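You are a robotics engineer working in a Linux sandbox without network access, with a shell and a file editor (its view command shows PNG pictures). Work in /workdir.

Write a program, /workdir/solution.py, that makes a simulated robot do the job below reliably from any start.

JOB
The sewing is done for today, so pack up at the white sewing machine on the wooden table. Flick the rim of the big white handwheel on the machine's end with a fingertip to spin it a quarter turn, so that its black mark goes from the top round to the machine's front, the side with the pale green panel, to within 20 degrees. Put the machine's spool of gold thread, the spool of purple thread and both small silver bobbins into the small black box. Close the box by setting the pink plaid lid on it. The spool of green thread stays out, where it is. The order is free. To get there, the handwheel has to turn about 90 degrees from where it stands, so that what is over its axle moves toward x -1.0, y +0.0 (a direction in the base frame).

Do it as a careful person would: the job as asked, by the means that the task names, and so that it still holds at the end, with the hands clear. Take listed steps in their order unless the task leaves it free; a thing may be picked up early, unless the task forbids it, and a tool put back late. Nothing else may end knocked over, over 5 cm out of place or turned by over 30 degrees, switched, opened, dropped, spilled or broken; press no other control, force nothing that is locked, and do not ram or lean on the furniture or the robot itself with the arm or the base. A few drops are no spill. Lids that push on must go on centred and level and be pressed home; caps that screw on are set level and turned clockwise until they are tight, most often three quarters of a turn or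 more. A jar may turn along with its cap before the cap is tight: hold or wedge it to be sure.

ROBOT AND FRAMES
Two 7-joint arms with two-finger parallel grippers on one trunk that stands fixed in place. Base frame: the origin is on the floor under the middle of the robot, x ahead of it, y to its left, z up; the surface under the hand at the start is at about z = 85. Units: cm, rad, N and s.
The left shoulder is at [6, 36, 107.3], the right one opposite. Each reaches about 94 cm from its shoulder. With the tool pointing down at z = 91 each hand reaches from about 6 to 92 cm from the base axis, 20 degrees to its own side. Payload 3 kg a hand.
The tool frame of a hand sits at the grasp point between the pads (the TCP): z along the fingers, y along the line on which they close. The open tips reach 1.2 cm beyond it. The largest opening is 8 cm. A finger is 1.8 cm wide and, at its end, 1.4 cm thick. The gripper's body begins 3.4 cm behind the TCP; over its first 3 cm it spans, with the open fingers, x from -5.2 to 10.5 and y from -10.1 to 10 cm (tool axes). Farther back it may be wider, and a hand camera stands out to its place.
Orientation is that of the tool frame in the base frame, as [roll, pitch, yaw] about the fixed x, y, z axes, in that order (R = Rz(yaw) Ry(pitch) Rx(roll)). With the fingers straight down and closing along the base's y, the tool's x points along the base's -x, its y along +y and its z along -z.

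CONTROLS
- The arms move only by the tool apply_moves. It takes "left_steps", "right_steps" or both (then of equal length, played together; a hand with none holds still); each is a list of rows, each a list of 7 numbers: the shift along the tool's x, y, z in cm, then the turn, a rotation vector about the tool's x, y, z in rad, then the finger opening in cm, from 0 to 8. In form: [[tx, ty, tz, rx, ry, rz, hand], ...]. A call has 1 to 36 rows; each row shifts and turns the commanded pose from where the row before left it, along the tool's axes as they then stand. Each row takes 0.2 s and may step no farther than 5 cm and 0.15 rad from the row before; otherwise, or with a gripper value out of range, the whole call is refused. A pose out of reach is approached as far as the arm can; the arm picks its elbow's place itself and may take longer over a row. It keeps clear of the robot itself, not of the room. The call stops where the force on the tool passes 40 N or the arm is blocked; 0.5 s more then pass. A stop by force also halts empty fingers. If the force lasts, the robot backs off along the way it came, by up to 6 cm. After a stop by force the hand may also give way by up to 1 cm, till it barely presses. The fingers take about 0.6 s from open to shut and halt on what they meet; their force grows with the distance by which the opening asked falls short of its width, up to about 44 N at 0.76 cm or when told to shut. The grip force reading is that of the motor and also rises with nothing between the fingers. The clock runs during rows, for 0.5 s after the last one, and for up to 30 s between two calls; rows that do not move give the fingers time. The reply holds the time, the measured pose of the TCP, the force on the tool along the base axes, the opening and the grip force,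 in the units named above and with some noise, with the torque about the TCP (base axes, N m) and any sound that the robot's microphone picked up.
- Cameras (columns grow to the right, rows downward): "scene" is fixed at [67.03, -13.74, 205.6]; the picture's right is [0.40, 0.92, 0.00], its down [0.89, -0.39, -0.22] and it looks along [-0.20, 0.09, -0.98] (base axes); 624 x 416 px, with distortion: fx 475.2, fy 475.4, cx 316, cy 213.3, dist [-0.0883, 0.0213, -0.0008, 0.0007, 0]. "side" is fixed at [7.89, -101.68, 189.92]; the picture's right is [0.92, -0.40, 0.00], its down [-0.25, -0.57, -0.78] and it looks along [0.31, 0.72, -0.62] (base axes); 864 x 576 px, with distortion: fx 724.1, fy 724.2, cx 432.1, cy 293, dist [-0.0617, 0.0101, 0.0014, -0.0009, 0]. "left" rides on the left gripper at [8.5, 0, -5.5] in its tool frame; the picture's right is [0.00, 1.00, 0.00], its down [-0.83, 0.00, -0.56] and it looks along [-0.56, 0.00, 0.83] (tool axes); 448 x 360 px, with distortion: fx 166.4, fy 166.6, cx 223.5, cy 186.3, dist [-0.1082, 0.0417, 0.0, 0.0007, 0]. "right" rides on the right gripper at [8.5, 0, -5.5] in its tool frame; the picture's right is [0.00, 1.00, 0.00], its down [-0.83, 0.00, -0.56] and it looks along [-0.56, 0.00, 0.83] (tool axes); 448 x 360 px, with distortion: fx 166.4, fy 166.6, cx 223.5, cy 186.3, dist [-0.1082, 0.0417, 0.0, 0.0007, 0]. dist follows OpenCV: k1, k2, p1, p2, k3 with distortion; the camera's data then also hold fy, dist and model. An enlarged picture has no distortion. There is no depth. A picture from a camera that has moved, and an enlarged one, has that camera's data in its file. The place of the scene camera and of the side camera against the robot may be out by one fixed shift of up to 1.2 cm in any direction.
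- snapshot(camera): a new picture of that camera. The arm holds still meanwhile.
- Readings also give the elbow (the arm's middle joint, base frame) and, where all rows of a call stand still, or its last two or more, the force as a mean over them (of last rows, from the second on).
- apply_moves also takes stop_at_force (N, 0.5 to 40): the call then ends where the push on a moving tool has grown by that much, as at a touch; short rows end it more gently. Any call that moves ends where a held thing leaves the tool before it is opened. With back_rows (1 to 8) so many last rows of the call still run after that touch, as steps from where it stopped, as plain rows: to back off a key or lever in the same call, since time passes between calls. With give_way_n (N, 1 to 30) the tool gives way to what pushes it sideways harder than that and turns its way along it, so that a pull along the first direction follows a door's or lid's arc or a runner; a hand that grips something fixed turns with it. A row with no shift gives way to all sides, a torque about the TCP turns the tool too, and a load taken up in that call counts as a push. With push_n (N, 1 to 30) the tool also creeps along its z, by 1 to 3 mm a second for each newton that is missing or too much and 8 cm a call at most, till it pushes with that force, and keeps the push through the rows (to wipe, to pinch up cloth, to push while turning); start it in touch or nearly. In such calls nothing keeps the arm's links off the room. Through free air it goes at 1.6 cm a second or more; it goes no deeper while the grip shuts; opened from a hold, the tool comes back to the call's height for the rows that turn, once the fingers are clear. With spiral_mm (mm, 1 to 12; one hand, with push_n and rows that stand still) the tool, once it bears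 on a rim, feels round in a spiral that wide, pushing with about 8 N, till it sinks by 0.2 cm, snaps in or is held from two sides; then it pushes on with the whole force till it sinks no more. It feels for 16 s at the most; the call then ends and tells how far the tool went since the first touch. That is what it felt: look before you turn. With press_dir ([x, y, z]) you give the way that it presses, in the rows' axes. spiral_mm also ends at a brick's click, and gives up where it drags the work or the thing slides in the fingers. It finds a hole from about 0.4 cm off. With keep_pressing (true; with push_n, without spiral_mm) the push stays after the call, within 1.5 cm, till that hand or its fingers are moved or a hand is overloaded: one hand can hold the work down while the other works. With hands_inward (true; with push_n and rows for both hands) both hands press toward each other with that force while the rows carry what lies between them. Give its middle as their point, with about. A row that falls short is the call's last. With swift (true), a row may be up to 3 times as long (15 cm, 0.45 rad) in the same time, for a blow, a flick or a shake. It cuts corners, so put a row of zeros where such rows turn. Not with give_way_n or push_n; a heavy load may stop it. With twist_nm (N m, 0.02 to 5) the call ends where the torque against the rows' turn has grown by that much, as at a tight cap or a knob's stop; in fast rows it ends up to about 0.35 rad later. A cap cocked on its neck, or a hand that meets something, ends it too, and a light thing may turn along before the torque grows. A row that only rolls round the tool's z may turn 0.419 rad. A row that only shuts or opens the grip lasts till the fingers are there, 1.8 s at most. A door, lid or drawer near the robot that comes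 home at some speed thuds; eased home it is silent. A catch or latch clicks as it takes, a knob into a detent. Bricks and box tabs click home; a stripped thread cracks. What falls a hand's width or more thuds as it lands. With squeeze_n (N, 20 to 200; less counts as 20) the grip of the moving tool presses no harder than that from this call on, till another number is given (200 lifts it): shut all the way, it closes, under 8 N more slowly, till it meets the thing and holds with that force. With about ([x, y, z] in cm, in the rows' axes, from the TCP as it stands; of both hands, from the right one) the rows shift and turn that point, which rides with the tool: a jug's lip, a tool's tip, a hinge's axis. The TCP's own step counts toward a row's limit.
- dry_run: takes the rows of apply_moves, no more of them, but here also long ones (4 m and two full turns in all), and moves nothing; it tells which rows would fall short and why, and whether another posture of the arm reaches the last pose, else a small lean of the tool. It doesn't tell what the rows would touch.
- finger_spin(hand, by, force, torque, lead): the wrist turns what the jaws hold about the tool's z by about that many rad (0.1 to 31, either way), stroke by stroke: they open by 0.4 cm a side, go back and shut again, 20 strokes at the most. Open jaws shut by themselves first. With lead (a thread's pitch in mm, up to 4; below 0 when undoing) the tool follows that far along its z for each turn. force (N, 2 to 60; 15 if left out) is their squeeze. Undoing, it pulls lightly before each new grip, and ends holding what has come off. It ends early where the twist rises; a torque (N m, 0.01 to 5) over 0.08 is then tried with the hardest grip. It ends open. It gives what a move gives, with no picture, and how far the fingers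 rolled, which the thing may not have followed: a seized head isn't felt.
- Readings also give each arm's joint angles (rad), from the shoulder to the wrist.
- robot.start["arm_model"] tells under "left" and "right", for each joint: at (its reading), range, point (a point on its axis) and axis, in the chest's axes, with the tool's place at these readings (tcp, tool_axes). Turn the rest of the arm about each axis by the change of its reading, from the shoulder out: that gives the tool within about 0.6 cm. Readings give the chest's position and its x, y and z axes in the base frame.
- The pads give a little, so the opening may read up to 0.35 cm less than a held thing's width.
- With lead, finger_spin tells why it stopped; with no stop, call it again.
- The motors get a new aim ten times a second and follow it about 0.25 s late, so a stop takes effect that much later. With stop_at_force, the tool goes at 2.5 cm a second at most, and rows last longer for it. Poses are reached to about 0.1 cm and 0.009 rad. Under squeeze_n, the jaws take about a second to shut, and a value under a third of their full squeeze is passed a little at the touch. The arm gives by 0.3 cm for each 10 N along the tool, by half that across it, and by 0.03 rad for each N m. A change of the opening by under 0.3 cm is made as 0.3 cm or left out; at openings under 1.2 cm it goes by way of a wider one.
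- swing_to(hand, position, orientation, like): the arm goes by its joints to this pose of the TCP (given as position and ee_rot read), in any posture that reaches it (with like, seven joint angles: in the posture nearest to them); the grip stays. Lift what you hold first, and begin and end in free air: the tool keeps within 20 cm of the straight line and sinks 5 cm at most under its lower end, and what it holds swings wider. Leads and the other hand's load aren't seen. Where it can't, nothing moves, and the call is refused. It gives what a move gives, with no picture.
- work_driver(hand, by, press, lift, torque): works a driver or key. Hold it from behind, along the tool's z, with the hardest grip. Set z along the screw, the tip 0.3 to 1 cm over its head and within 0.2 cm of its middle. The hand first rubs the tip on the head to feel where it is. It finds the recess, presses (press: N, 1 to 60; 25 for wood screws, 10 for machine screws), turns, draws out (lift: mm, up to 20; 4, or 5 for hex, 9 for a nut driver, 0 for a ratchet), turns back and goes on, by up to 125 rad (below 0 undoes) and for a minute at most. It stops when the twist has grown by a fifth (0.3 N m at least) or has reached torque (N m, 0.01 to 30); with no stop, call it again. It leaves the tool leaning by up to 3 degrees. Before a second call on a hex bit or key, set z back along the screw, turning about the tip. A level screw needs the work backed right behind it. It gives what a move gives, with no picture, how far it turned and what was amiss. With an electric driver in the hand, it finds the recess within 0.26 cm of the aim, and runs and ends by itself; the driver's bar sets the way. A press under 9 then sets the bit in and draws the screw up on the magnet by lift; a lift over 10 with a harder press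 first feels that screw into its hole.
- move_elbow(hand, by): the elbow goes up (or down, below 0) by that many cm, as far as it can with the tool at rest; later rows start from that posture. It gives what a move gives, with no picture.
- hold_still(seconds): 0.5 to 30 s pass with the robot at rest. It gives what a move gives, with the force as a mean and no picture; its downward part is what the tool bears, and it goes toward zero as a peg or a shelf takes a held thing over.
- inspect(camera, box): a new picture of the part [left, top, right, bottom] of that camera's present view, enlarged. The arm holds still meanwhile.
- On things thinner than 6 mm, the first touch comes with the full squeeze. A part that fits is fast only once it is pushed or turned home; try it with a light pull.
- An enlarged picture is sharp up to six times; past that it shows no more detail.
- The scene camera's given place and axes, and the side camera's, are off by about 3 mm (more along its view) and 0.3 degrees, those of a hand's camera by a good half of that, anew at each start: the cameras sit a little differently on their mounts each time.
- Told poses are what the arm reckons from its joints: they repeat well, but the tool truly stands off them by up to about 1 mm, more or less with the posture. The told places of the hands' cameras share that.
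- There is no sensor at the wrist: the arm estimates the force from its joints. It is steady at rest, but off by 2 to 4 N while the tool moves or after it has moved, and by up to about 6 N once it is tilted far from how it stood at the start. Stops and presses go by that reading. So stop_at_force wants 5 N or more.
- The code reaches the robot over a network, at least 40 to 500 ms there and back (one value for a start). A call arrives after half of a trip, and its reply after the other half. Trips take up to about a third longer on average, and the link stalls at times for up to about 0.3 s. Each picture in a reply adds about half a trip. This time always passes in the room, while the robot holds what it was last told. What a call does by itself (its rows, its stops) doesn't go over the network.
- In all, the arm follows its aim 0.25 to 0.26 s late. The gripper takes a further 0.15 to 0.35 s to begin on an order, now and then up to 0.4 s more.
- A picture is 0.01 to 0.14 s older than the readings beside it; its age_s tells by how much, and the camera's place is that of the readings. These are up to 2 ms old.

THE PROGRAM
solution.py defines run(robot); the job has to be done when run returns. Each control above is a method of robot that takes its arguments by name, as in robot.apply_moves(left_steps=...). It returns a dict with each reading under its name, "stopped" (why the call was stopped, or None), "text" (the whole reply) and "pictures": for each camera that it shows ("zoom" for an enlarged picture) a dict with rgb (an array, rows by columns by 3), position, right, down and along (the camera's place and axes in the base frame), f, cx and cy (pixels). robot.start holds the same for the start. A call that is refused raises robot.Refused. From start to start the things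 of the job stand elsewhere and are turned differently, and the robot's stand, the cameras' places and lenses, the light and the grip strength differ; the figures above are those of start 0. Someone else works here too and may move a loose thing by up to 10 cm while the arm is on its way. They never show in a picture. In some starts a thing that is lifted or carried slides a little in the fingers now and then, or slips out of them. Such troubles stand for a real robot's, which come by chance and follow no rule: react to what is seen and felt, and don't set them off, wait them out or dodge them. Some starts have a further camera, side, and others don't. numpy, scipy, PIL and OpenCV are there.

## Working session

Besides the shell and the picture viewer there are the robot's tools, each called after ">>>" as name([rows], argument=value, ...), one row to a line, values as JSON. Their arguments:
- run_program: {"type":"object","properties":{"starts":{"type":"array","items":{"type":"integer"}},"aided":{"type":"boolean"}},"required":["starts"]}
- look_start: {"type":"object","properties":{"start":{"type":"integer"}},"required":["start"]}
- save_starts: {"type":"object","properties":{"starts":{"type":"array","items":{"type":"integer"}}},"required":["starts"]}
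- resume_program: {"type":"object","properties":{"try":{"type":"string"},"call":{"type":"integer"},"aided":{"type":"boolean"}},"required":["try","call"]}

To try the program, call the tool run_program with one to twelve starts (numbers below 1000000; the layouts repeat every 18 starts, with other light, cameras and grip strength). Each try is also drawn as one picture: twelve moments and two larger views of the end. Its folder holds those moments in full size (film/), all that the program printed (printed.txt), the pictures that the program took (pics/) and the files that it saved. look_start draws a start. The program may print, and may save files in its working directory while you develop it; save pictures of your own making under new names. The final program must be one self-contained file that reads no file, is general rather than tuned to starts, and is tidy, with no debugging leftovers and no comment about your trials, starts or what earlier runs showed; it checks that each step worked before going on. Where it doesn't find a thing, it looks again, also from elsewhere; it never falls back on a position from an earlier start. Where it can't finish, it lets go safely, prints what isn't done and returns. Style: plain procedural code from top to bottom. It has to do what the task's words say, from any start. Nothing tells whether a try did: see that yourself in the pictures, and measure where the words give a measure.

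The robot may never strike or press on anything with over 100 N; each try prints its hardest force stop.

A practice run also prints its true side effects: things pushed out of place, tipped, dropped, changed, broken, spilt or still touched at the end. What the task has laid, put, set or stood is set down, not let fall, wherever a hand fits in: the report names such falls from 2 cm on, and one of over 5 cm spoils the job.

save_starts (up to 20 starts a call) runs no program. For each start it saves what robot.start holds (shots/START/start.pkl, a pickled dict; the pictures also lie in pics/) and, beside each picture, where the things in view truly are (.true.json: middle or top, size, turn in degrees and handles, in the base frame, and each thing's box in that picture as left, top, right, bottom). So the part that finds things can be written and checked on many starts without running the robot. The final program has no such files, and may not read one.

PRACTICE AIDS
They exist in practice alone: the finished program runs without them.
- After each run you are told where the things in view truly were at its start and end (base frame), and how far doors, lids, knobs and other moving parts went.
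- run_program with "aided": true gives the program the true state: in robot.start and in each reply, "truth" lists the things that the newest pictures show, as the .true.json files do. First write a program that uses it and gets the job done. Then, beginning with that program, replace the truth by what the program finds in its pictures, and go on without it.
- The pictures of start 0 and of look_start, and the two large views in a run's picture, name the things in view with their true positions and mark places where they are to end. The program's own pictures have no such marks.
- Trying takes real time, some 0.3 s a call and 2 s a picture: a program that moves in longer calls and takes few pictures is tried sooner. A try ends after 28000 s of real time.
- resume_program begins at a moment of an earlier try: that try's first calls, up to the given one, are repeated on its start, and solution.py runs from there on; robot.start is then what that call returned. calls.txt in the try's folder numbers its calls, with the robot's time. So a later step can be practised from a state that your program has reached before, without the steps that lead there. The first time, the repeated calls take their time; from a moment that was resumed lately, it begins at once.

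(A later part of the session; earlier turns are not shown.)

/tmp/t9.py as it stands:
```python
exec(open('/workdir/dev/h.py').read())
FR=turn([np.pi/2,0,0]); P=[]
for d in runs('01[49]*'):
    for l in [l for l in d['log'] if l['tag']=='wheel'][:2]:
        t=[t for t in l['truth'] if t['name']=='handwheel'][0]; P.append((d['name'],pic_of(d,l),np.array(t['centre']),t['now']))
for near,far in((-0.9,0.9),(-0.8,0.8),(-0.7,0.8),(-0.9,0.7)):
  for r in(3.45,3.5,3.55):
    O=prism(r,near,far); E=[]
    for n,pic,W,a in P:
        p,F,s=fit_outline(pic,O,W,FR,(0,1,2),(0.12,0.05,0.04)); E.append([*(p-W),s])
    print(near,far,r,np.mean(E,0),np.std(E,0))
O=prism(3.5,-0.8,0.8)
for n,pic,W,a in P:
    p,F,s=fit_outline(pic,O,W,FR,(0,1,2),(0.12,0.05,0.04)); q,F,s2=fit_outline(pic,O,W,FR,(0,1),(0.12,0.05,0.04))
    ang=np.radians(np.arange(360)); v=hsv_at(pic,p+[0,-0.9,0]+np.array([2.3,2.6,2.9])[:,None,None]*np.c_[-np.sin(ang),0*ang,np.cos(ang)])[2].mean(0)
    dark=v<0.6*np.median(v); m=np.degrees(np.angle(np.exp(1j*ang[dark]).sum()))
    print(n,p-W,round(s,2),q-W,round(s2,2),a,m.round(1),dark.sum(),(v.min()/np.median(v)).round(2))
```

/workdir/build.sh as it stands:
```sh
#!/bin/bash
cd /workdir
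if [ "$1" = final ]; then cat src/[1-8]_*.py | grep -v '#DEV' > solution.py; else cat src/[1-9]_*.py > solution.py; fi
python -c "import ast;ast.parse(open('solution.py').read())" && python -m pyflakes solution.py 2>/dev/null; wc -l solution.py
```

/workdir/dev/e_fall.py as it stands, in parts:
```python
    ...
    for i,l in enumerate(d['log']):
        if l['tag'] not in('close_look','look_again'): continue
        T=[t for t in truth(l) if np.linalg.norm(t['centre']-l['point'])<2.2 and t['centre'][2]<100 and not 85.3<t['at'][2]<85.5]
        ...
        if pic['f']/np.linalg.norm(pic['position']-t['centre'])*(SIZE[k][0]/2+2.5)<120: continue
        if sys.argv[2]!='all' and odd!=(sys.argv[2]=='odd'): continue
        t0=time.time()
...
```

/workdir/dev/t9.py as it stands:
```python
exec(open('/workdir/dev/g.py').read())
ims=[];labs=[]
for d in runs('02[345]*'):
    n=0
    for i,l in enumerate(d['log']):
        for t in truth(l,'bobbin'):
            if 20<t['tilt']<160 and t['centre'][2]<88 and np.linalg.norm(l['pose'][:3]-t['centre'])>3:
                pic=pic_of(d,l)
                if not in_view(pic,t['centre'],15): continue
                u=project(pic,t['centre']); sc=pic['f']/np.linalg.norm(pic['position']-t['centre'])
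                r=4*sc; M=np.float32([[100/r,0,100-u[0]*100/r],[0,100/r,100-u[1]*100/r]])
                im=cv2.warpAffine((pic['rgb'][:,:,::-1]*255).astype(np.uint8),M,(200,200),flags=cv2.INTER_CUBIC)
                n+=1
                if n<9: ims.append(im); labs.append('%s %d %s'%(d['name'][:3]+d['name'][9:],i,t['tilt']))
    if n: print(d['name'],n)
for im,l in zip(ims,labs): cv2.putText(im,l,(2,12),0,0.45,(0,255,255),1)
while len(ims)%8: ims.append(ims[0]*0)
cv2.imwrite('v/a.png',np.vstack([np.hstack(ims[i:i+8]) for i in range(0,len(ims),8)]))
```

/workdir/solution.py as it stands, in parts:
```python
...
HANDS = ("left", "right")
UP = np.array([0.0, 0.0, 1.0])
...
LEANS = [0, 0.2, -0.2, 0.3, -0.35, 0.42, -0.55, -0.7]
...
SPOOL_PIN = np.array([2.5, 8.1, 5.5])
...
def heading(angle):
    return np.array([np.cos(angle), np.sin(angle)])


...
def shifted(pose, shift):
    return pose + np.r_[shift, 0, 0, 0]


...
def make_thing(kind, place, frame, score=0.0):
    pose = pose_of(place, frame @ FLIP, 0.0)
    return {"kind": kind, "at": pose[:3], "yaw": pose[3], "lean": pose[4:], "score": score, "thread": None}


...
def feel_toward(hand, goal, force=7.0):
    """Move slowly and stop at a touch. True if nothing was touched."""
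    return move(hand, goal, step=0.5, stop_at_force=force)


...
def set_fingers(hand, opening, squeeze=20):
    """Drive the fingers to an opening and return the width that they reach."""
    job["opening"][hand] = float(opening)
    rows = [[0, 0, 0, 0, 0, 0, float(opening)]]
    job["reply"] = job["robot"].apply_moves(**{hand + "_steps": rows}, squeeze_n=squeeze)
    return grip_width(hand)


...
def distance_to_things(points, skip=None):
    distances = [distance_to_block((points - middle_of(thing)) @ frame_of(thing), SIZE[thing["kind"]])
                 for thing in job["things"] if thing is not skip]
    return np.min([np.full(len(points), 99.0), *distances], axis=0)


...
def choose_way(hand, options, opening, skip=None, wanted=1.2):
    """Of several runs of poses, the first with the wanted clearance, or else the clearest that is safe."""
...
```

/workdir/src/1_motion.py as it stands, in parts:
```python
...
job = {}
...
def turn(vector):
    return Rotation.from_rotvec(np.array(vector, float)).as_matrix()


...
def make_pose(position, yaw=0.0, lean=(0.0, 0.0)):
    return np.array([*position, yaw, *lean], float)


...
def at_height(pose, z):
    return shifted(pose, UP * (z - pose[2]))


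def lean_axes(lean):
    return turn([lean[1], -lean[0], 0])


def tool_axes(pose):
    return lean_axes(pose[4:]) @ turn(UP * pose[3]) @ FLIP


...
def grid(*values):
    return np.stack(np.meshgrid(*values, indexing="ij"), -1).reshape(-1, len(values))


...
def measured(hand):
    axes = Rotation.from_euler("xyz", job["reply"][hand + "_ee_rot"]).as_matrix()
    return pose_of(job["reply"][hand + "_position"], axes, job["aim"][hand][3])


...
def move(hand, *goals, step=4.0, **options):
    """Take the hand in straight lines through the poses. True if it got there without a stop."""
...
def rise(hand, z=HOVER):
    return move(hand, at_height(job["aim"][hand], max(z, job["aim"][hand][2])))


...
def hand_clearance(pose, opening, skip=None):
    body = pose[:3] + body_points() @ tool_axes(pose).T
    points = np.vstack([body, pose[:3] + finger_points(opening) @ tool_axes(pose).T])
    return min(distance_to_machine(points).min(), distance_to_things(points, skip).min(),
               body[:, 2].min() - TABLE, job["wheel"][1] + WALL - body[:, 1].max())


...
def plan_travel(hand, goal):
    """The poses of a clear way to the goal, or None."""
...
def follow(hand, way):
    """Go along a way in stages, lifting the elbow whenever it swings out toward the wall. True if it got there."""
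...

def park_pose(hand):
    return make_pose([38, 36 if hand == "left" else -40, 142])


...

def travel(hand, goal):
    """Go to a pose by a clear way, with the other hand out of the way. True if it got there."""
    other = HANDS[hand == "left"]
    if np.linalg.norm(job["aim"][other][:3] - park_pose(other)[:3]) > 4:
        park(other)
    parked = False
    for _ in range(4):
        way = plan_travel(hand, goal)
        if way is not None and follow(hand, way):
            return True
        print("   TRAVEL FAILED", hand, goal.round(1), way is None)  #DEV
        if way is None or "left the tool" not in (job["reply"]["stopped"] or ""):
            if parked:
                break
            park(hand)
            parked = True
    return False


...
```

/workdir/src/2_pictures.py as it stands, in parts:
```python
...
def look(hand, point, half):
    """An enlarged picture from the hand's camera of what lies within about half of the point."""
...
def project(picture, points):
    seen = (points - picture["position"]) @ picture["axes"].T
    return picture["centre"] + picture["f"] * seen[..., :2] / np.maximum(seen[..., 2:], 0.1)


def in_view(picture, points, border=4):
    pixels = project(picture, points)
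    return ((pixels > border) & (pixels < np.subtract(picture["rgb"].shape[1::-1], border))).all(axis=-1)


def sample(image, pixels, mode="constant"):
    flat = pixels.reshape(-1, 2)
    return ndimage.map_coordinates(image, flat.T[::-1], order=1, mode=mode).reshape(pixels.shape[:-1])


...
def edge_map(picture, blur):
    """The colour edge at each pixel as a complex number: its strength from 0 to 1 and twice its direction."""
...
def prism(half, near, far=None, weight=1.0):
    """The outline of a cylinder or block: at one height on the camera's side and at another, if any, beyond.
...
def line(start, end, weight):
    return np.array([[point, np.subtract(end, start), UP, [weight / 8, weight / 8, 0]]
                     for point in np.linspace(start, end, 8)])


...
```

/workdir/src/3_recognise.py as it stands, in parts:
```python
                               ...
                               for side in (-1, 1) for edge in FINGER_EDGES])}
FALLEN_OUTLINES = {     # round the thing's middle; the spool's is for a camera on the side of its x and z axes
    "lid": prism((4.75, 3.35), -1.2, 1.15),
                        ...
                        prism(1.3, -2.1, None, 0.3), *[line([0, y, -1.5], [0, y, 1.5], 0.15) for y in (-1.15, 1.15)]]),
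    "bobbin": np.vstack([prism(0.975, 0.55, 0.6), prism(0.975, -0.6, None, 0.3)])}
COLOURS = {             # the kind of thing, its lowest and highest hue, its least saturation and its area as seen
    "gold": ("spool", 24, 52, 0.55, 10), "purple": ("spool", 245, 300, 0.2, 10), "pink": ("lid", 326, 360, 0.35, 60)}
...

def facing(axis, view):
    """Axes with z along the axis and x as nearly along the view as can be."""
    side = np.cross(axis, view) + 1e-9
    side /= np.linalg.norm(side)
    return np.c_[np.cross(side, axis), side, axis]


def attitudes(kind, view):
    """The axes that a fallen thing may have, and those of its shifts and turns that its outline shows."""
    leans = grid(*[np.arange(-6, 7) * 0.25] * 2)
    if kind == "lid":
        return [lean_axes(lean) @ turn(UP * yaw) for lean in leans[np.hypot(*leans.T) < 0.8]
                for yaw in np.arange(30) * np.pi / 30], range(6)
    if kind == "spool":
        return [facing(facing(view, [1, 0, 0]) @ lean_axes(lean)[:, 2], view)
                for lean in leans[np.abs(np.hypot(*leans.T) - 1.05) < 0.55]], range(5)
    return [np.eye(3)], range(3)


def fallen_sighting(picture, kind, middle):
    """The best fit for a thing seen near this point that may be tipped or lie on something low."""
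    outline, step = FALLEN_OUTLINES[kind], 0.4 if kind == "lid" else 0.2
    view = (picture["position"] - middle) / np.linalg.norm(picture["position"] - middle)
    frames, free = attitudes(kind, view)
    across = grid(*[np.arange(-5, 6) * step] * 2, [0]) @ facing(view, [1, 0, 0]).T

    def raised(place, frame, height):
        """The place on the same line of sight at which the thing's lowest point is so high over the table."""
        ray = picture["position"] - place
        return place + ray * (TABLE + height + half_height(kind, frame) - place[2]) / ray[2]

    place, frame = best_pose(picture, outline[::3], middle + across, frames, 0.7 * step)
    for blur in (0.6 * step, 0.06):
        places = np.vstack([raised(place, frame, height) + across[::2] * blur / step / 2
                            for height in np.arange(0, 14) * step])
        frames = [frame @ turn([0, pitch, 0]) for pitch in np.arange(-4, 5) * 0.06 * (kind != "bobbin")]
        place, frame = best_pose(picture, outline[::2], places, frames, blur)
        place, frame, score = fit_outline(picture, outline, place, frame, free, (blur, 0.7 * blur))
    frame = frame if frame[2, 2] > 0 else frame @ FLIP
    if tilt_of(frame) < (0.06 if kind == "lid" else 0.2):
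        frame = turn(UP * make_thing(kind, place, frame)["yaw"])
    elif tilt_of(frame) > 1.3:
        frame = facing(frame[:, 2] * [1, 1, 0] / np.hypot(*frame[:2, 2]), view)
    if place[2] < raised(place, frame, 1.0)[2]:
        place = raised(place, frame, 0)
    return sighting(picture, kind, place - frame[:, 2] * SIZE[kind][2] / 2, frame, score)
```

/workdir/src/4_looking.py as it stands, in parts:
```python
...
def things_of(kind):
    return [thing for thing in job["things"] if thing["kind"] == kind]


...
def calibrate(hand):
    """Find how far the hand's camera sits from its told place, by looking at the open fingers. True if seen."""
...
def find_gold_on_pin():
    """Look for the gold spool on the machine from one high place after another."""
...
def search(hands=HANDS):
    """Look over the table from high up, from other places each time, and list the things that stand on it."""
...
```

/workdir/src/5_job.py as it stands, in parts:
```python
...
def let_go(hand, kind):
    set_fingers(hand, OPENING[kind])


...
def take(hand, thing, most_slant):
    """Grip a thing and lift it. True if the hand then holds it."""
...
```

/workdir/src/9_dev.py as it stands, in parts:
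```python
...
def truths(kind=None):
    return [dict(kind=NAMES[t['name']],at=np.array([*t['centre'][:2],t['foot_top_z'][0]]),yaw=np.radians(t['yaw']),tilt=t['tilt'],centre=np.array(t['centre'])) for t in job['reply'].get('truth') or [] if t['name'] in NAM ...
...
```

>>> resume_program(try="026_start100", call=229)

```text
start 100: the program ran to its end; ended at 382 s after 5 calls; force stops 0; side effects: none; picture: runs/027_start100/film.png
truly, at the start (base frame, cm): handwheel middle [74.0, 6.9, 109.0], turned to -0.0 degrees (shut 0.0, open 360.0); bobbin middle [61.0, 19.0, 85.6], turned -158.0 degrees; black pin box middle [42.0, -4.6, 87.6], turned 167.0 degrees; bobbin middle [56.9, 30.8, 85.6], turned 137.0 degrees; gold topstitching thread middle [76.5, 15.0, 116.6], turned -90.0 degrees; thread spool middle [28.6, -25.0, 87.1], turned -97.0 degrees; plaid box lid middle [40.0, 21.1, 86.2], turned 172.0 degrees; stitch dial middle [63.5, 16.7, 107.2], turned to -40.0 degrees (shut -40.0, open 40.0); presser foot lever middle [67.0, 34.9, 103.2], turned to 0.0 degrees (shut 0.0, open 45.0)
truly, at the end (base frame, cm): handwheel middle [74.0, 6.9, 109.0], turned to 91.3 degrees (shut 0.0, open 360.0); bobbin middle [38.8, -5.6, 86.0], turned 104.0 degrees; black pin box middle [42.0, -4.6, 87.6], turned 167.0 degrees; bobbin middle [39.3, -2.9, 86.0], turned 14.0 degrees; gold topstitching thread middle [41.7, -3.1, 87.5], turned -180.0 degrees; thread spool middle [42.6, -5.8, 87.5], turned -154.0 degrees; plaid box lid middle [40.0, 21.1, 86.2], turned 172.0 degrees; thread spool middle [40.0, -25.0, 87.1], turned -90.0 degrees; stitch dial middle [63.5, 16.7, 107.2], turned to -40.0 degrees (shut -40.0, open 40.0); linen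 square middle [70.3, -12.3, 86.7], its own corners [[55.5, 2.2, 86.7], [55.1, -24.0, 87.4], [83.4, -25.5, 86.7], [84.1, 0.6, 87.1]], 100% lying open; felt pressing board middle [70.0, -12.0, 85.8], turned -90.0 degrees
truly, parts that move: handwheel turns from 0 (shut) to 360 (open) degrees: -0 at the start, -0 to 91.3 on the way, 91.3 at the end; stitch dial turns from -40 (shut) to 40 (open) degrees: -40 at the start, -40 to -40 on the way, -40 at the end; presser foot lever turns from 0 (shut) to 45 (open) degrees: 0 at the start, 0 to 0 on the way, 0 at the end; iron heat dial turns from 0 (shut) to 270 (open) degrees: 0 at the start, 0 to 0 on the way, 0 at the end; presser foot slides from 0 (shut) to 10 (open) mm: 0 at the start, 0 to 0 on the way, 0 at the end
start 375.1 [ 40.4 -11.4 103. ] [ 22.  31. 135.] [-0.18  0.4   1.23  1.97 -0.43  1.07 -0.56] None
up 376.5 [ 40.4 -11.5 112. ] [ 19.  32. 137.] [-0.29  0.31  1.36  1.83 -0.32  1.26 -0.63] None
elbow 377.6 [ 40.4 -11.4 112.1] [ 18.  31. 137.] [-0.24  0.25  1.28  1.83 -0.26  1.25 -0.68] None
elbow 379.0 [ 40.4 -11.4 112. ] [ 15.  29. 138.] [ 0.02  0.14  0.97  1.83 -0.13  1.23 -0.77] None
swing 381.4 [ 40.4 -11.4 112.1] [ 12.  27. 138.] [ 0.92  0.08  0.02  1.84 -0.    1.22 -0.85] None
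time: 381.4
left_position: [40.4, -11.4, 112.08]
left_ee_rot: [3.14, 0.0, 1.34]
left_ft_force: [0.4, 2.7, 1.2]
left_torque: [-0.23, 0.27, 0.02]
left_grip_width: 8.0
left_finger_force: 0.1
left_joint angles: [0.922, 0.082, 0.023, 1.838, -0.003, 1.22, -0.855]
left_elbow: [12.4, 27.31, 138.09]
right_po
```

>>> resume_program(try="026_start22", call=390)

```text
start 22: the program ran to its end; ended at 644 s after 5 calls; force stops 0; side effects: none; picture: runs/028_start22/film.png
truly, at the start (base frame, cm): handwheel middle [69.0, 1.9, 109.0], turned to -0.0 degrees (shut 0.0, open 360.0); bobbin middle [55.5, 8.6, 85.6], turned 166.0 degrees; black pin box middle [23.8, -8.8, 87.6], turned -152.0 degrees; bobbin middle [31.3, 24.9, 85.6], turned 1.0 degrees; gold topstitching thread middle [71.5, 10.0, 116.6], turned -90.0 degrees; thread spool middle [31.7, -19.3, 87.1], turned -65.0 degrees; plaid box lid middle [25.1, 6.0, 86.2], turned -4.0 degrees; stitch dial middle [58.5, 11.7, 107.2], turned to -40.0 degrees (shut -40.0, open 40.0)
truly, at the end (base frame, cm): handwheel middle [69.0, 1.9, 109.0], turned to 91.5 degrees (shut 0.0, open 360.0); bobbin middle [27.3, -9.0, 86.0], turned 103.0 degrees; black pin box middle [23.9, -9.1, 87.6], turned -153.0 degrees; bobbin middle [39.9, 15.7, 86.0], turned 14.0 degrees; gold topstitching thread middle [24.2, -7.5, 87.5], turned -107.0 degrees; thread spool middle [23.7, -10.5, 87.5], turned -86.0 degrees; plaid box lid middle [23.9, -9.1, 89.6], turned 27.0 degrees; thread spool middle [35.0, -30.0, 87.1], turned -90.0 degrees; stitch dial middle [58.5, 11.7, 107.2], turned to -40.0 degrees (shut -40.0, open 40.0)
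truly, parts that move: handwheel turns from 0 (shut) to 360 (open) degrees: -0 at the start, -0 to 91.5 on the way, 91.5 at the end; stitch dial turns from -40 (shut) to 40 (open) degrees: -40 at the start, -40 to -40 on the way, -40 at the end; presser foot lever turns from 0 (shut) to 45 (open) degrees: 0 at the start, 0 to 0 on the way, 0 at the end; start and stop key slides from 0 (shut) to 2 (open) mm: -0 at the start, -0 to -0 on the way, -0 at the end; sewing machine power key slides from 0 (shut) to 2 (open) mm: -0 at the start, -0 to -0 on the way, -0 at the end
start 635.2 [23.9 -9.  99. ] [ 11.  32. 139.] [-1.16  0.11  2.35  2.39 -0.11  0.83  1.75] None
up 636.8 [ 24.  -9. 108.] [ 12.  36. 140.] [-1.2   0.26  2.43  2.26 -0.19  1.08  1.81] None
elbow 637.9 [ 24.  -9. 108.] [ 12.  36. 140.] [-1.2   0.26  2.43  2.26 -0.19  1.08  1.81] None
elbow 639.0 [ 24.  -9. 108.] [ 12.  36. 140.] [-1.2   0.26  2.43  2.26 -0.19  1.08  1.81] None
swing 644.3 [ 24.   -9.1 108. ] [  7.  34. 140.] [ 1.18 -0.19  0.02  2.26  0.    1.07  1.67] None
time: 644.3
left_position: [23.98, -9.09, 108.05]
left_ee_rot: [-3.138, 0.0, -2.665]
left_ft_force: [0.5, -0.3, 0.4]
left_torque: [0.04, 0.16, -0.06]
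left_grip_width: 8.0
left_finger_force: 0.0
left_joint angles: [1.175, -0.192, 0.016, 2.264, 0.003, 1.068, 1.665]
left_elbow: [6.71, 34.1, 139.92]
rig
```

```bash
cd /workdir && python - <<'E'
p='src/1_motion.py'; s=open(p).read()
a=s.index('def park_pose'); b=s.index('def travel(')
s=s[:a]+'''def swing(hand, goal, like):
    """Take the hand to a pose by its joints, so that the arm ends in a posture like the given one."""
    orientation = Rotation.from_matrix(tool_axes(goal)).as_euler("xyz")
    try:
        job["reply"] = job["robot"].swing_to(hand=hand, position=goal[:3].tolist(), orientation=orientation.tolist(),
                                             like=np.array(like).tolist())
    except job["robot"].Refused:
        print("   SWING REFUSED")  #DEV
        return
    job["aim"][hand], job["settled"] = goal, False
    job["aim"][hand] = measured(hand)


def untwist(hand):
    """Undo a twist of the upper arm, with the hand in free air, since it would swing the elbow out to the wall."""
    twist, high = job["reply"][hand + "_joint angles"][2], at_height(job["aim"][hand], max(job["aim"][hand][2], 106))
    if abs(twist) > 0.8 and hand_clearance(high, 8.0) > 7 and move(hand, high):
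        swing(hand, high, job["reply"][hand + "_joint angles"] + twist * np.array([1, 0, -1, 0, 0, 0, 0]))
        print("   untwist", hand, twist, "->", job["reply"][hand + "_joint angles"][2], job["reply"]["time"], job["reply"]["stopped"] or "")  #DEV


def park_pose(hand):
    return make_pose([38, 36 if hand == "left" else -40, 142])


def park(hand):
    """Take the hand up to its own side. If the arm sticks on the way, it swings there in its first posture."""
    untwist(hand)
    goal = park_pose(hand)
    way = plan_travel(hand, goal)
    if way is not None:
        follow(hand, way)
    if np.linalg.norm(job["aim"][hand][:3] - goal[:3]) > 4:
        print("   SWING", hand, job["aim"][hand].round(1), way is None)  #DEV
        rise(hand, 106)
        swing(hand, goal, job["first posture"][hand])


'''+s[b:]
s=s.replace('''    parked = False
    for _ in range(4):
''','''    untwist(hand)
    parked = False
    for _ in range(4):
''')
open(p,'w').write(s)
E
sed -i "s/runs('02\[345\]\*')/runs('026_start22')/; s/n<9/n<25/" dev/t9.py; python dev/t9.py; head -12 runs/026_start22/printed.txt | cut -c1-200
```

```text
026_start22 31
   calib left [ 8.52 -0.04 -5.41] 0.69
   calib right [ 8.55  0.05 -5.63] 0.65
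   SEARCH t 20.5 #12 gold(72,10|0.38) box(24,-9|0.52) lid(25,6|0.60) green(35,-30|0.50) spool(32,-19|0.65) bobbin(56,9|0.64) bobbin(31,25|0.50)
   wheel -3 (8) score 0.40 moved [-0.2  0.  -0. ] err [-0.01  0.11 -0.02] -0.0
   wheel 92 (6) score 0.41 moved [-0. -0. -0.] err [-0.02  0.1  -0.05] 91.5
   gripped yaw -2.9 slant 0.30 l bobbin rel [-0.1 -0.   1. ] tilt 0 w 1.95 at [31.7 25.  86.6] t 89.0 
   set aside l bobbin rel [-0.  -0.1  1.1] tilt 3 w 1.95 at [40.3 15.1 86.6] t 98.2 stopped in row 5 (left hand): the force on the tool changed 
   MOVE FAILED left 117.8 [-0.1  0.  -7.8] [40.  15.  99.  -2.9  0.   0. ] elbow [9.21, 34.62, 139.81] : the held thing left the tool; the commanded pose i
   lifted l bobbin rel [ 0.1 -0.7  5.2] tilt 90 w 0.0 at [40.  15.  91.2] t 117.8 stopped in row 1 (left hand): the held thing left the tool; 
   take failed l bobbin rel [ 0.1 -0.7  5.2] tilt 90 w 0.0 at [40.  15.  91.2] t 117.8 stopped in row 1 (left hand): the held thing left the tool; 
   gripped yaw 0.0 slant 0.42 l bobbin rel [ 0.1 -0.   1.1] tilt 0 w 1.95 at [55.1  8.5 86.7] t 148.6 
   set aside l bobbin rel [ 0.  -0.   1.2] tilt 0 w 1.95 at [45.6  8.9 86.7] t 158.5 
```

View /workdir/v/a.png

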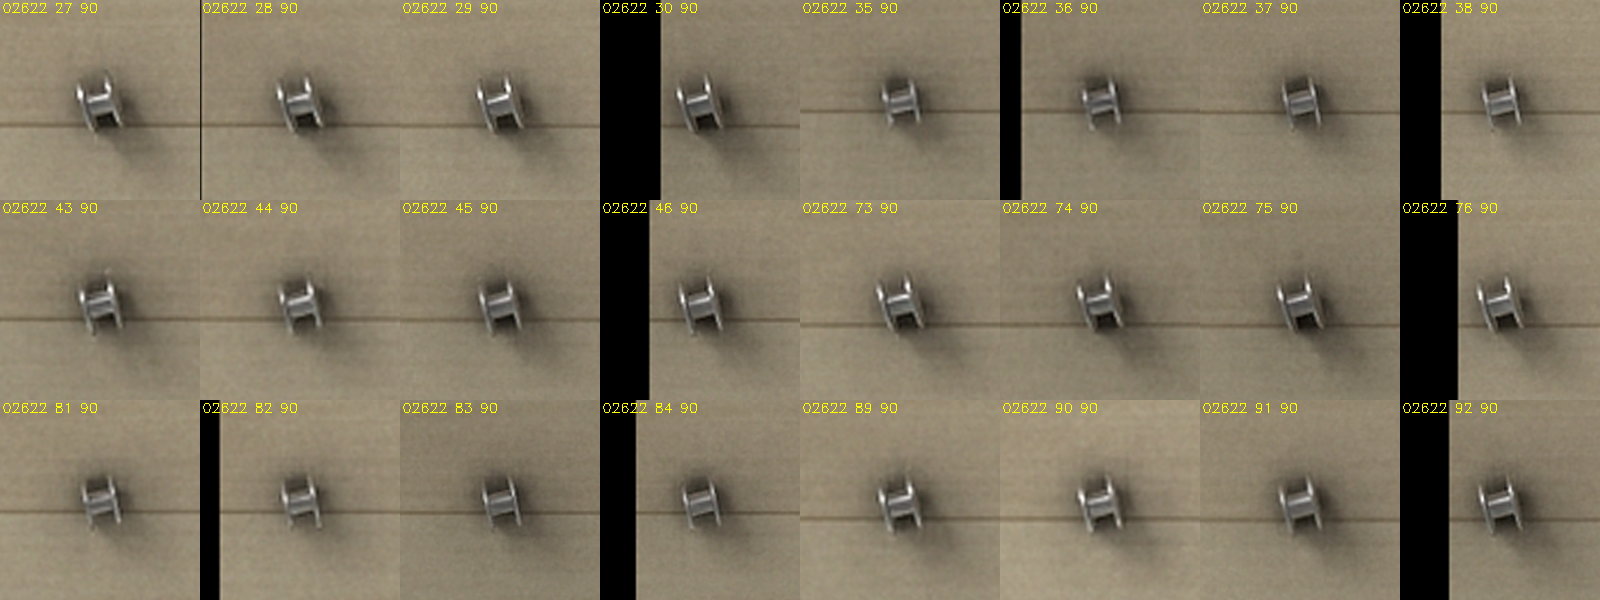

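```bash
cd /workdir && cat > dev/scatter.py <<'E'

def do_job(done):
    for hand in HANDS:
        set_fingers(hand, 8.0); calibrate(hand)
    gold = find_gold_on_pin()
    job["things"], job["wheel"] = [gold], gold["at"] - SPOOL_PIN
    search(); W=job['wheel']; rng=np.random.default_rng(int(job['robot'].start['pictures']['left']['rgb'].sum()))
    for n,thing in enumerate(sorted(things_of('bobbin'),key=lambda t:t['at'][0])):
        hand='left'; LEANS[:]=[-0.7] if thing['at'][0]<W[0]-18 else [0.42]
        if not take(hand,thing,np.pi): print('no take'); continue
        for _ in range(200):
            at=np.r_[W[0]+rng.uniform(-40,-24),rng.uniform(-10,25),85]; yaw=rng.uniform(-3,0.5); l=0.5 if LEANS[0]<0 else -0.8
            p=make_pose(at+UP*2.2,yaw,l*heading(yaw))
            if distance_to_things(at[None]+UP)[0]>4 and choose_way(hand,[[at_height(p,99),p]],4.0,None,0.2) and travel(hand,at_height(p,99)): break
        feel_toward(hand,p); let_go(hand,'bobbin'); rise(hand); job['reply']=job['robot'].hold_still(seconds=2)
        look(hand,at,14); t=min(truths('bobbin'),key=lambda t:np.linalg.norm(t['centre']-at)); print('   bobbin',t['centre'],t['tilt'])
        job['things'].append(make_thing('bobbin',t['at'],np.eye(3)))
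        for k in range(7):
            yaw=rng.uniform(-3.3,0.8); l=rng.choice([0,0,-0.7,0.42]); g=make_pose(t['centre']+UP*0.6,yaw,l*heading(yaw)); back=-tool_axes(g)[:,2]
            way=choose_way(hand,[[shifted(g,back*12.5/back[2]),shifted(g,back*4)]],3.4,None,0.3)
            if way and travel(hand,way[0]):
                look_again_(hand,t['centre']); move(hand,way[1]); look_again_(hand,t['centre']); move(hand,way[0])
    for _ in range(3): search()
def look_again_(hand,c): look(hand,c+np.random.uniform(-.4,.4,3),3.5)
E
./build.sh && cat dev/scatter.py >> solution.py
```

```text
1506 solution.py
```

>>> run_program(starts=[106,107,109,111], aided=true)

```text
start 106: the program ran to its end; ended at 347 s after 192 calls; force stops 0; side effects: none; picture: runs/029_start106/film.png
truly, at the start (base frame, cm): handwheel middle [69.0, 1.9, 109.0], turned to -0.0 degrees (shut 0.0, open 360.0); bobbin middle [55.6, 31.3, 85.6], turned 42.0 degrees; black pin box middle [22.9, -3.1, 87.6], turned -93.0 degrees; bobbin middle [34.5, 0.5, 85.6], turned 138.0 degrees; gold topstitching thread middle [71.5, 10.0, 116.6], turned -90.0 degrees; thread spool middle [44.7, -32.2, 87.1], turned 159.0 degrees; plaid box lid middle [29.8, 13.1, 86.2], turned -147.0 degrees; stitch dial middle [58.5, 11.7, 107.2], turned to -40.0 degrees (shut -40.0, open 40.0)
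truly, at the end (base frame, cm): handwheel middle [69.0, 1.9, 109.0], turned to -0.0 degrees (shut 0.0, open 360.0); bobbin middle [41.7, -3.8, 86.0], turned 89.0 degrees; black pin box middle [22.9, -3.1, 87.6], turned -93.0 degrees; bobbin middle [36.3, 4.8, 86.0], turned -71.0 degrees; gold topstitching thread middle [71.5, 10.0, 116.6], turned -90.0 degrees; thread spool middle [44.7, -32.2, 87.1], turned 159.0 degrees; plaid box lid middle [29.8, 13.1, 86.2], turned -147.0 degrees
truly, parts that move: handwheel turns from 0 (shut) to 360 (open) degrees: -0 at the start, -0 to -0 on the way, -0 at the end; stitch dial turns from -40 (shut) to 40 (open) degrees: -40 at the start, -40 to -40 on the way, -40 at the end; presser foot lever turns from 0 (shut) to 45 (open) degrees: 0 at the start, 0 to 0 on the way, 0 at the end; sewing machine power key slides from 0 (shut) to 2 (open) mm: -0 at the start, -0 to -0 on the way, -0 at the end
   calib left [ 8.21  0.04 -5.37] 0.7
   calib right [ 8.54 -0.01 -5.57] 0.64
   SEARCH t 22.1 #12 gold(71,10|0.41) box(23,-3|0.53) lid(29,13|0.52) purple(45,-32|0.68) green(35,-30|0.65) bobbin(55,31|0.67) bobbin(34,1|0.55)
   gripped yaw -0.3 slant -0.70 l bobbin rel [-0.1 -0.   1.2] tilt 0 w 1.92 at [35.2  0.4 86.6] t 58.3 
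   bobbin [36.3  4.8 86. ] 90
   gripped yaw 0.0 slant 0.42 l bobbin rel [ 0.1 -0.1  1.2] tilt 0 w 1.95 at [55.2 31.3 86.7] t 156.5 
   bobbin [41.7 -3.8 86. ] 90
   untwist left 1.227 -> 0.374 193.9 
   TRAVEL FAILED left [ 50.   24.  134.    0.   -0.3   0. ] True
   SWING left [51.5 -7.8 99.1 -0.4 -0.6  0.3] True
   SEARCH t 269.3 #48 gold(71,10|0.41) box(23,-3|0.44) lid(29,13|0.57) purple(45,-32|0.66) green(35,-30|0.62)
   SEARCH t 305.5 #56 gold(71,10|0.41) box(23,-3|0.57) lid(29,13|0.57) purple(45,-32|0.66) green(35,-30|0.65)
   SEARCH t 344.9 #64 gold(71,10|0.41) box(23,-3|0.52) lid(29,13|0.53) purple(45,-32|0.69) green(35,-30|0.66)
Not done: the handwheel's quarter turn; both bobbins into the box; the gold and the purple spool into the box; the lid onto the box.
t 344.9 []

start 107: the program ran to its end; ended at 226 s after 150 calls; force stops 0; side effects: none; picture: runs/029_start107/film.png
truly, at the start (base frame, cm): handwheel middle [69.0, 1.9, 109.0], turned to -0.0 degrees (shut 0.0, open 360.0); bobbin middle [52.9, 28.4, 85.6], turned -53.0 degrees; black pin box middle [35.7, -5.9, 87.6], turned 2.0 degrees; bobbin middle [39.8, 27.7, 85.6], turned 49.0 degrees; gold topstitching thread middle [71.5, 10.0, 116.6], turned -90.0 degrees; thread spool middle [27.1, -33.8, 87.1], turned -33.0 degrees; plaid box lid middle [28.6, 17.9, 86.2], turned 128.0 degrees
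truly, at the end (base frame, cm): handwheel middle [69.0, 1.9, 109.0], turned to -0.0 degrees (shut 0.0, open 360.0); bobbin middle [40.2, 14.7, 85.6], turned -165.0 degrees; black pin box middle [35.7, -5.9, 87.6], turned 2.0 degrees; bobbin middle [43.7, 32.2, 85.7], turned 21.0 degrees; gold topstitching thread middle [71.5, 10.0, 116.6], turned -90.0 degrees; thread spool middle [27.1, -33.8, 87.1], turned -33.0 degrees; plaid box lid middle [28.6, 17.9, 86.2], turned 128.0 degrees
truly, parts that move: handwheel turns from 0 (shut) to 360 (open) degrees: -0 at the start, -0 to -0 on the way, -0 at the end; stitch dial turns from -40 (shut) to 40 (open) degrees: -40 at the start, -40 to -40 on the way, -40 at the end; presser foot lever turns from 0 (shut) to 45 (open) degrees: 0 at the start, 0 to 0 on the way, 0 at the end; sewing machine power key slides from 0 (shut) to 2 (open) mm: -0 at the start, -0 to -0 on the way, -0 at the end
   calib left [ 8.53 -0.05 -5.48] 0.64
   calib right [ 8.48  0.03 -5.82] 0.63
   SEARCH t 17.4 #12 gold(72,10|0.37) box(36,-6|0.58) lid(29,18|0.58) purple(27,-34|0.66) green(35,-30|0.52) bobbin(53,28|0.64) bobbin(40,28|0.54)
   gripped yaw 1.3 slant -0.70 l bobbin rel [-0.1  0.   1.4] tilt 0 w 1.92 at [40.  28.4 86.7] t 53.8 
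   MOVE FAILED left 58.5 [-0.   0.7 -0. ] [43.  31.2 99.   0.5 -0.2 -0.6] elbow [5.4, 40.1, 139.69] : the held thing left the tool; the commanded pose i
   TRAVEL FAILED left [43.9  9.4 99.  -1.9 -0.2 -0.5] False
   bobbin [52.9 28.4 85.6] 0
   gripped yaw 0.0 slant 0.42 l bobbin rel [ 0.  -0.   1.1] tilt 0 w 1.94 at [52.5 28.4 86.6] t 99.4 
   bobbin [40.2 14.7 85.6] 180
   untwist left 1.126 -> 0.442 165.2 
   SEARCH t 176.1 #35 gold(72,10|0.37) box(36,-6|0.55) lid(29,18|0.55) purple(27,-34|0.65) green(35,-30|0.62) bobbin(44,32|0.78) bobbin(40,15|0.50)
   SEARCH t 201.1 #43 gold(72,10|0.37) box(36,-6|0.59) lid(29,18|0.59) green(35,-30|0.66) purple(27,-34|0.64) bobbin(44,32|0.74) bobbin(40,15|0.55)
   SEARCH t 225.1 #51 gold(72,10|0.37) box(36,-6|0.59) lid(29,18|0.59) purple(27,-34|0.66) green(35,-30|0.50) bobbin(44,32|0.76) bobbin(40,15|0.50)
Not done: the handwheel's quarter turn; both bobbins into the box; the gold and the purple spool into the box; the lid onto the box.
t 225.1 []

start 109: the program ran to its end; ended at 137 s after 81 calls; force stops 0; side effects: none; picture: runs/029_start109/film.png
truly, at the start (base frame, cm): handwheel middle [74.0, 1.9, 109.0], turned to -0.0 degrees (shut 0.0, open 360.0); bobbin middle [47.9, 10.9, 85.6], turned 25.0 degrees; black pin box middle [41.5, -4.0, 87.6], turned 100.0 degrees; bobbin middle [59.1, 23.9, 85.6], turned -102.0 degrees; gold topstitching thread middle [76.5, 10.0, 116.6], turned -90.0 degrees; thread spool middle [51.7, -36.9, 87.1], turned -115.0 degrees; plaid box lid middle [49.5, 21.6, 86.2], turned -59.0 degrees; stitch dial middle [63.5, 11.7, 107.2], turned to -40.0 degrees (shut -40.0, open 40.0); presser foot lever middle [67.0, 29.9, 103.2], turned to 0.0 degrees (shut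 0.0, open 45.0)
truly, at the end (base frame, cm): handwheel middle [74.0, 1.9, 109.0], turned to -0.0 degrees (shut 0.0, open 360.0); bobbin middle [47.9, 10.9, 85.6], turned 25.0 degrees; black pin box middle [41.5, -4.0, 87.6], turned 100.0 degrees; bobbin middle [59.1, 23.9, 85.6], turned -102.0 degrees; gold topstitching thread middle [76.5, 10.0, 116.6], turned -90.0 degrees; thread spool middle [51.7, -36.9, 87.1], turned -115.0 degrees; plaid box lid middle [49.5, 21.6, 86.2], turned -59.0 degrees
truly, parts that move: handwheel turns from 0 (shut) to 360 (open) degrees: -0 at the start, -0 to -0 on the way, -0 at the end; stitch dial turns from -40 (shut) to 40 (open) degrees: -40 at the start, -40 to -40 on the way, -40 at the end; presser foot lever turns from 0 (shut) to 45 (open) degrees: 0 at the start, 0 to 0 on the way, 0 at the end; start and stop key slides from 0 (shut) to 2 (open) mm: -0 at the start, -0 to -0 on the way, -0 at the end; sewing machine power key slides from 0 (shut) to 2 (open) mm: -0 at the start, -0 to -0 on the way, -0 at the end
   calib left [ 8.57 -0.08 -5.45] 0.61
   calib right [ 8.57  0.03 -5.71] 0.64
   SEARCH t 17.6 #12 gold(77,10|0.36) box(41,-4|0.55) lid(50,22|0.51) purple(51,-37|0.69) green(40,-30|0.64) bobbin(59,24|0.52) bobbin(48,11|0.52)
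   GONE bobbin [47.9 10.8 85. ] 56.1
no take
no take
   SEARCH t 76.0 #24 gold(77,10|0.36) box(41,-4|0.61) lid(50,22|0.54) purple(51,-37|0.67) green(40,-30|0.66) bobbin(59,24|0.52) bobbin(48,11|0.45)
   SEARCH t 106.2 #32 gold(77,10|0.36) box(41,-4|0.60) lid(50,22|0.52) purple(51,-37|0.69) green(40,-30|0.63) bobbin(48,11|0.54) bobbin(59,24|0.47)
   SEARCH t 135.1 #40 gold(77,10|0.36) box(41,-4|0.55) lid(50,22|0.51) purple(51,-37|0.66) green(40,-30|0.65) bobbin(59,24|0.51) bobbin(48,11|0.50)
Not done: the handwheel's quarter turn; both bobbins into the box; the gold and the purple spool into the box; the lid onto the box.
t 135.1 []

start 111: the program ran to its end; ended at 409 s after 217 calls; force stops 0; side effects: none; picture: runs/029_start111/film.png
truly, at the start (base frame, cm): handwheel middle [69.0, -3.1, 109.0], turned to -0.0 degrees (shut 0.0, open 360.0); bobbin middle [51.9, 2.5, 85.6], turned 18.0 degrees; black pin box middle [36.0, -6.3, 87.6], turned 115.0 degrees; bobbin middle [45.0, -2.4, 85.6], turned 76.0 degrees; gold topstitching thread middle [71.5, 5.0, 116.6], turned -90.0 degrees; thread spool middle [27.4, -8.1, 87.1], turned -52.0 degrees; plaid box lid middle [24.8, 8.1, 86.2], turned 166.0 degrees; stitch dial middle [58.5, 6.7, 107.2], turned to -40.0 degrees (shut -40.0, open 40.0); presser foot lever middle [62.0, 24.9, 103.2], turned to 0.0 degrees (shut 0.0, open 45.0); start and stop key middle [61.4, 32.0, 104.0], slid to -0.0 (shut 0.0, open 0.2); sewing machine middle [67.9, 17.4, 102.2], turned -90.0 degrees
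truly, at the end (base frame, cm): handwheel middle [69.0, -3.1, 109.0], turned to -0.0 degrees (shut 0.0, open 360.0); bobbin middle [20.7, 38.5, 85.6], turned 78.0 degrees; black pin box middle [36.0, -6.3, 87.6], turned 115.0 degrees; bobbin middle [36.5, 7.5, 86.0], turned 102.0 degrees; gold topstitching thread middle [71.5, 5.0, 116.6], turned -90.0 degrees; thread spool middle [27.4, -8.1, 87.1], turned -52.0 degrees; plaid box lid middle [24.8, 8.1, 86.2], turned 166.0 degrees; stitch dial middle [58.5, 6.7, 107.2], turned to -40.0 degrees (shut -40.0, open 40.0); start and stop key middle [61.4, 32.0, 104.0], slid to -0.0 (shut 0.0, open 0.2)
truly, parts that move: handwheel turns from 0 (shut) to 360 (open) degrees: -0 at the start, -0 to -0 on the way, -0 at the end; stitch dial turns from -40 (shut) to 40 (open) degrees: -40 at the start, -40 to -40 on the way, -40 at the end; presser foot lever turns from 0 (shut) to 45 (open) degrees: 0 at the start, 0 to 0 on the way, 0 at the end; start and stop key slides from 0 (shut) to 2 (open) mm: -0 at the start, -0 to -0 on the way, -0 at the end; presser foot slides from 0 (shut) to 10 (open) mm: 0 at the start, 0 to 0 on the way, 0 at the end; sewing machine power key slides from 0 (shut) to 2 (open) mm: -0 at the start, -0 to -0 on the way, -0 at the end
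   calib left [ 8.29  0.01 -5.44] 0.63
   calib right [ 8.52  0.   -5.43] 0.66
   SEARCH t 24.7 #12 gold(72,5|0.37) box(36,-6|0.57) lid(25,8|0.50) green(35,-35|0.67) purple(27,-8|0.64) bobbin(52,2|0.58) bobbin(45,-2|0.56)
   gripped yaw 1.6 slant -0.70 l bobbin rel [-0.2 -0.   1.3] tilt 1 w 1.87 at [45.  -1.7 86.7] t 69.5 
   bobbin [36.5  7.5 86. ] 90
   gripped yaw -0.5 slant 0.42 l bobbin rel [0.1 0.1 1.1] tilt 0 w 1.94 at [51.5  2.6 86.6] t 202.4 
   bobbin [36.5  7.5 86. ] 90
   SEARCH t 325.7 #50 gold(72,5|0.37) box(36,-6|0.63) lid(25,8|0.48) purple(27,-8|0.67) green(35,-35|0.65) bobbin(21,39|0.64)
   SEARCH t 369.2 #58 gold(72,5|0.37) box(36,-6|0.60) lid(25,8|0.52) purple(27,-8|0.65) green(35,-35|0.65) bobbin(21,39|0.67)
   SEARCH t 405.1 #66 gold(72,5|0.37) box(36,-6|0.57) lid(25,8|0.50) green(35,-35|0.66) purple(27,-8|0.64) bobbin(21,39|0.67)
Not done: the handwheel's quarter turn; both bobbins into the box; the gold and the purple spool into the box; the lid onto the box.
t 405.1 []
```

```bash
cd /workdir && python - <<'E'
p='src/3_recognise.py'; s=open(p).read()
s=s.replace('''FALLEN_OUTLINES = {     # round the thing's middle; the spool's is for a camera on the side of its x and z axes''','''FALLEN_OUTLINES = {     # round the thing's middle; the round ones are for a camera on the side of their x and z axes''')
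s=s.replace('''    "bobbin": np.vstack([prism(0.975, 0.55, 0.6), prism(0.975, -0.6, None, 0.3)])}
COLOURS''','''    "bobbin": np.vstack([prism(0.975, 0.6, 0.6, 0.6), prism(0.975, 0.48, None, 0.2), prism(0.975, -0.48, None, 0.2),
                         prism(0.975, -0.6, None, 0.3), *[line([0, y, -0.4], [0, y, 0], 0.07) for y in (-0.36, 0.36)]])}
COLOURS''')
a=s.index('def attitudes'); b=s.index('def fallen_sighting')
s=s[:a]+'''def attitudes(kind, view):
    """The axes that a fallen thing may have, and those of its shifts and turns that its outline shows."""
    leans = grid(*[np.arange(-6, 7) * 0.25] * 2)
    angles = np.hypot(*leans.T)
    if kind == "lid":
        return [lean_axes(lean) @ turn(UP * yaw) for lean in leans[angles < 0.8]
                for yaw in np.arange(30) * np.pi / 30], range(6)
    leans = leans[(angles < 1.6) & (angles > (0.5 if kind == "spool" else 0.2))]
    return [facing(facing(view, [1, 0, 0]) @ lean_axes(lean)[:, 2], view) for lean in leans], range(5)


'''+s[b:]
s=s.replace('''np.arange(-4, 5) * 0.06 * (kind != "bobbin")]''','''np.arange(-4, 5) * 0.06]''')
s=s.replace('''def facing(axis, view):''','''def specks(picture, around, radius):
    """The places level with one and within a radius of it where edges of all directions crowd, and how densely."""
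    steps = np.arange(-radius, radius, 0.1)
    places = around + grid(steps, steps, [0]).reshape(len(steps), -1, 3)
    edges = sample(edge_map(picture, 1.0), project(picture, places))
    crowd = ndimage.gaussian_filter(np.abs(edges), 6) - np.abs(ndimage.gaussian_filter(edges, 6))
    crowd -= ndimage.gaussian_filter(crowd, 18)
    peaks = (crowd == ndimage.maximum_filter(crowd, 25)) & (crowd > 0.03) & in_view(picture, places, 20)
    return list(zip(places[peaks], crowd[peaks]))


def facing(axis, view):''')
open(p,'w').write(s)
E
sed -i "s/if l\['tag'\] not in('close_look','look_again')/if l['tag'] not in('close_look','look_again','look_again_')/; s/    if sys.argv\[2\]!='all'/    if len(sys.argv)>3 and k!=sys.argv[3]: continue\n        if sys.argv[2]!='all'/" dev/e_fall.py
timeout 550 python dev/e_fall.py '02[39]_start1*' odd bobbin | tail -30
```

```text
MISS 029_start106 33 bobbin 90
MISS 029_start106 35 bobbin 90
MISS 029_start106 36 bobbin 90
MISS 029_start106 37 bobbin 90
MISS 029_start106 38 bobbin 90
MISS 029_start111 15 bobbin 90
MISS 029_start111 16 bobbin 90
MISS 029_start111 17 bobbin 90
MISS 029_start111 18 bobbin 90
MISS 029_start111 19 bobbin 90
MISS 029_start111 20 bobbin 90
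MISS 029_start111 21 bobbin 90
MISS 029_start111 22 bobbin 90
MISS 029_start111 23 bobbin 90
MISS 029_start111 24 bobbin 90
MISS 029_start111 28 bobbin 90
MISS 029_start111 29 bobbin 90
MISS 029_start111 30 bobbin 90
MISS 029_start111 31 bobbin 90
MISS 029_start111 32 bobbin 90
MISS 029_start111 33 bobbin 90
MISS 029_start111 34 bobbin 90
MISS 029_start111 35 bobbin 90
MISS 029_start111 36 bobbin 90
MISS 029_start111 37 bobbin 90
MISS 029_start111 38 bobbin 90
MISS 029_start111 39 bobbin 90
MISS 029_start111 40 bobbin 90
MISS 029_start111 41 bobbin 90
('bobbin', True) 12 median [0.17 8.02 0.44 1.94] max [ 0.65 54.    0.48  2.8 ] min [0.07 0.   0.37 1.68]
```

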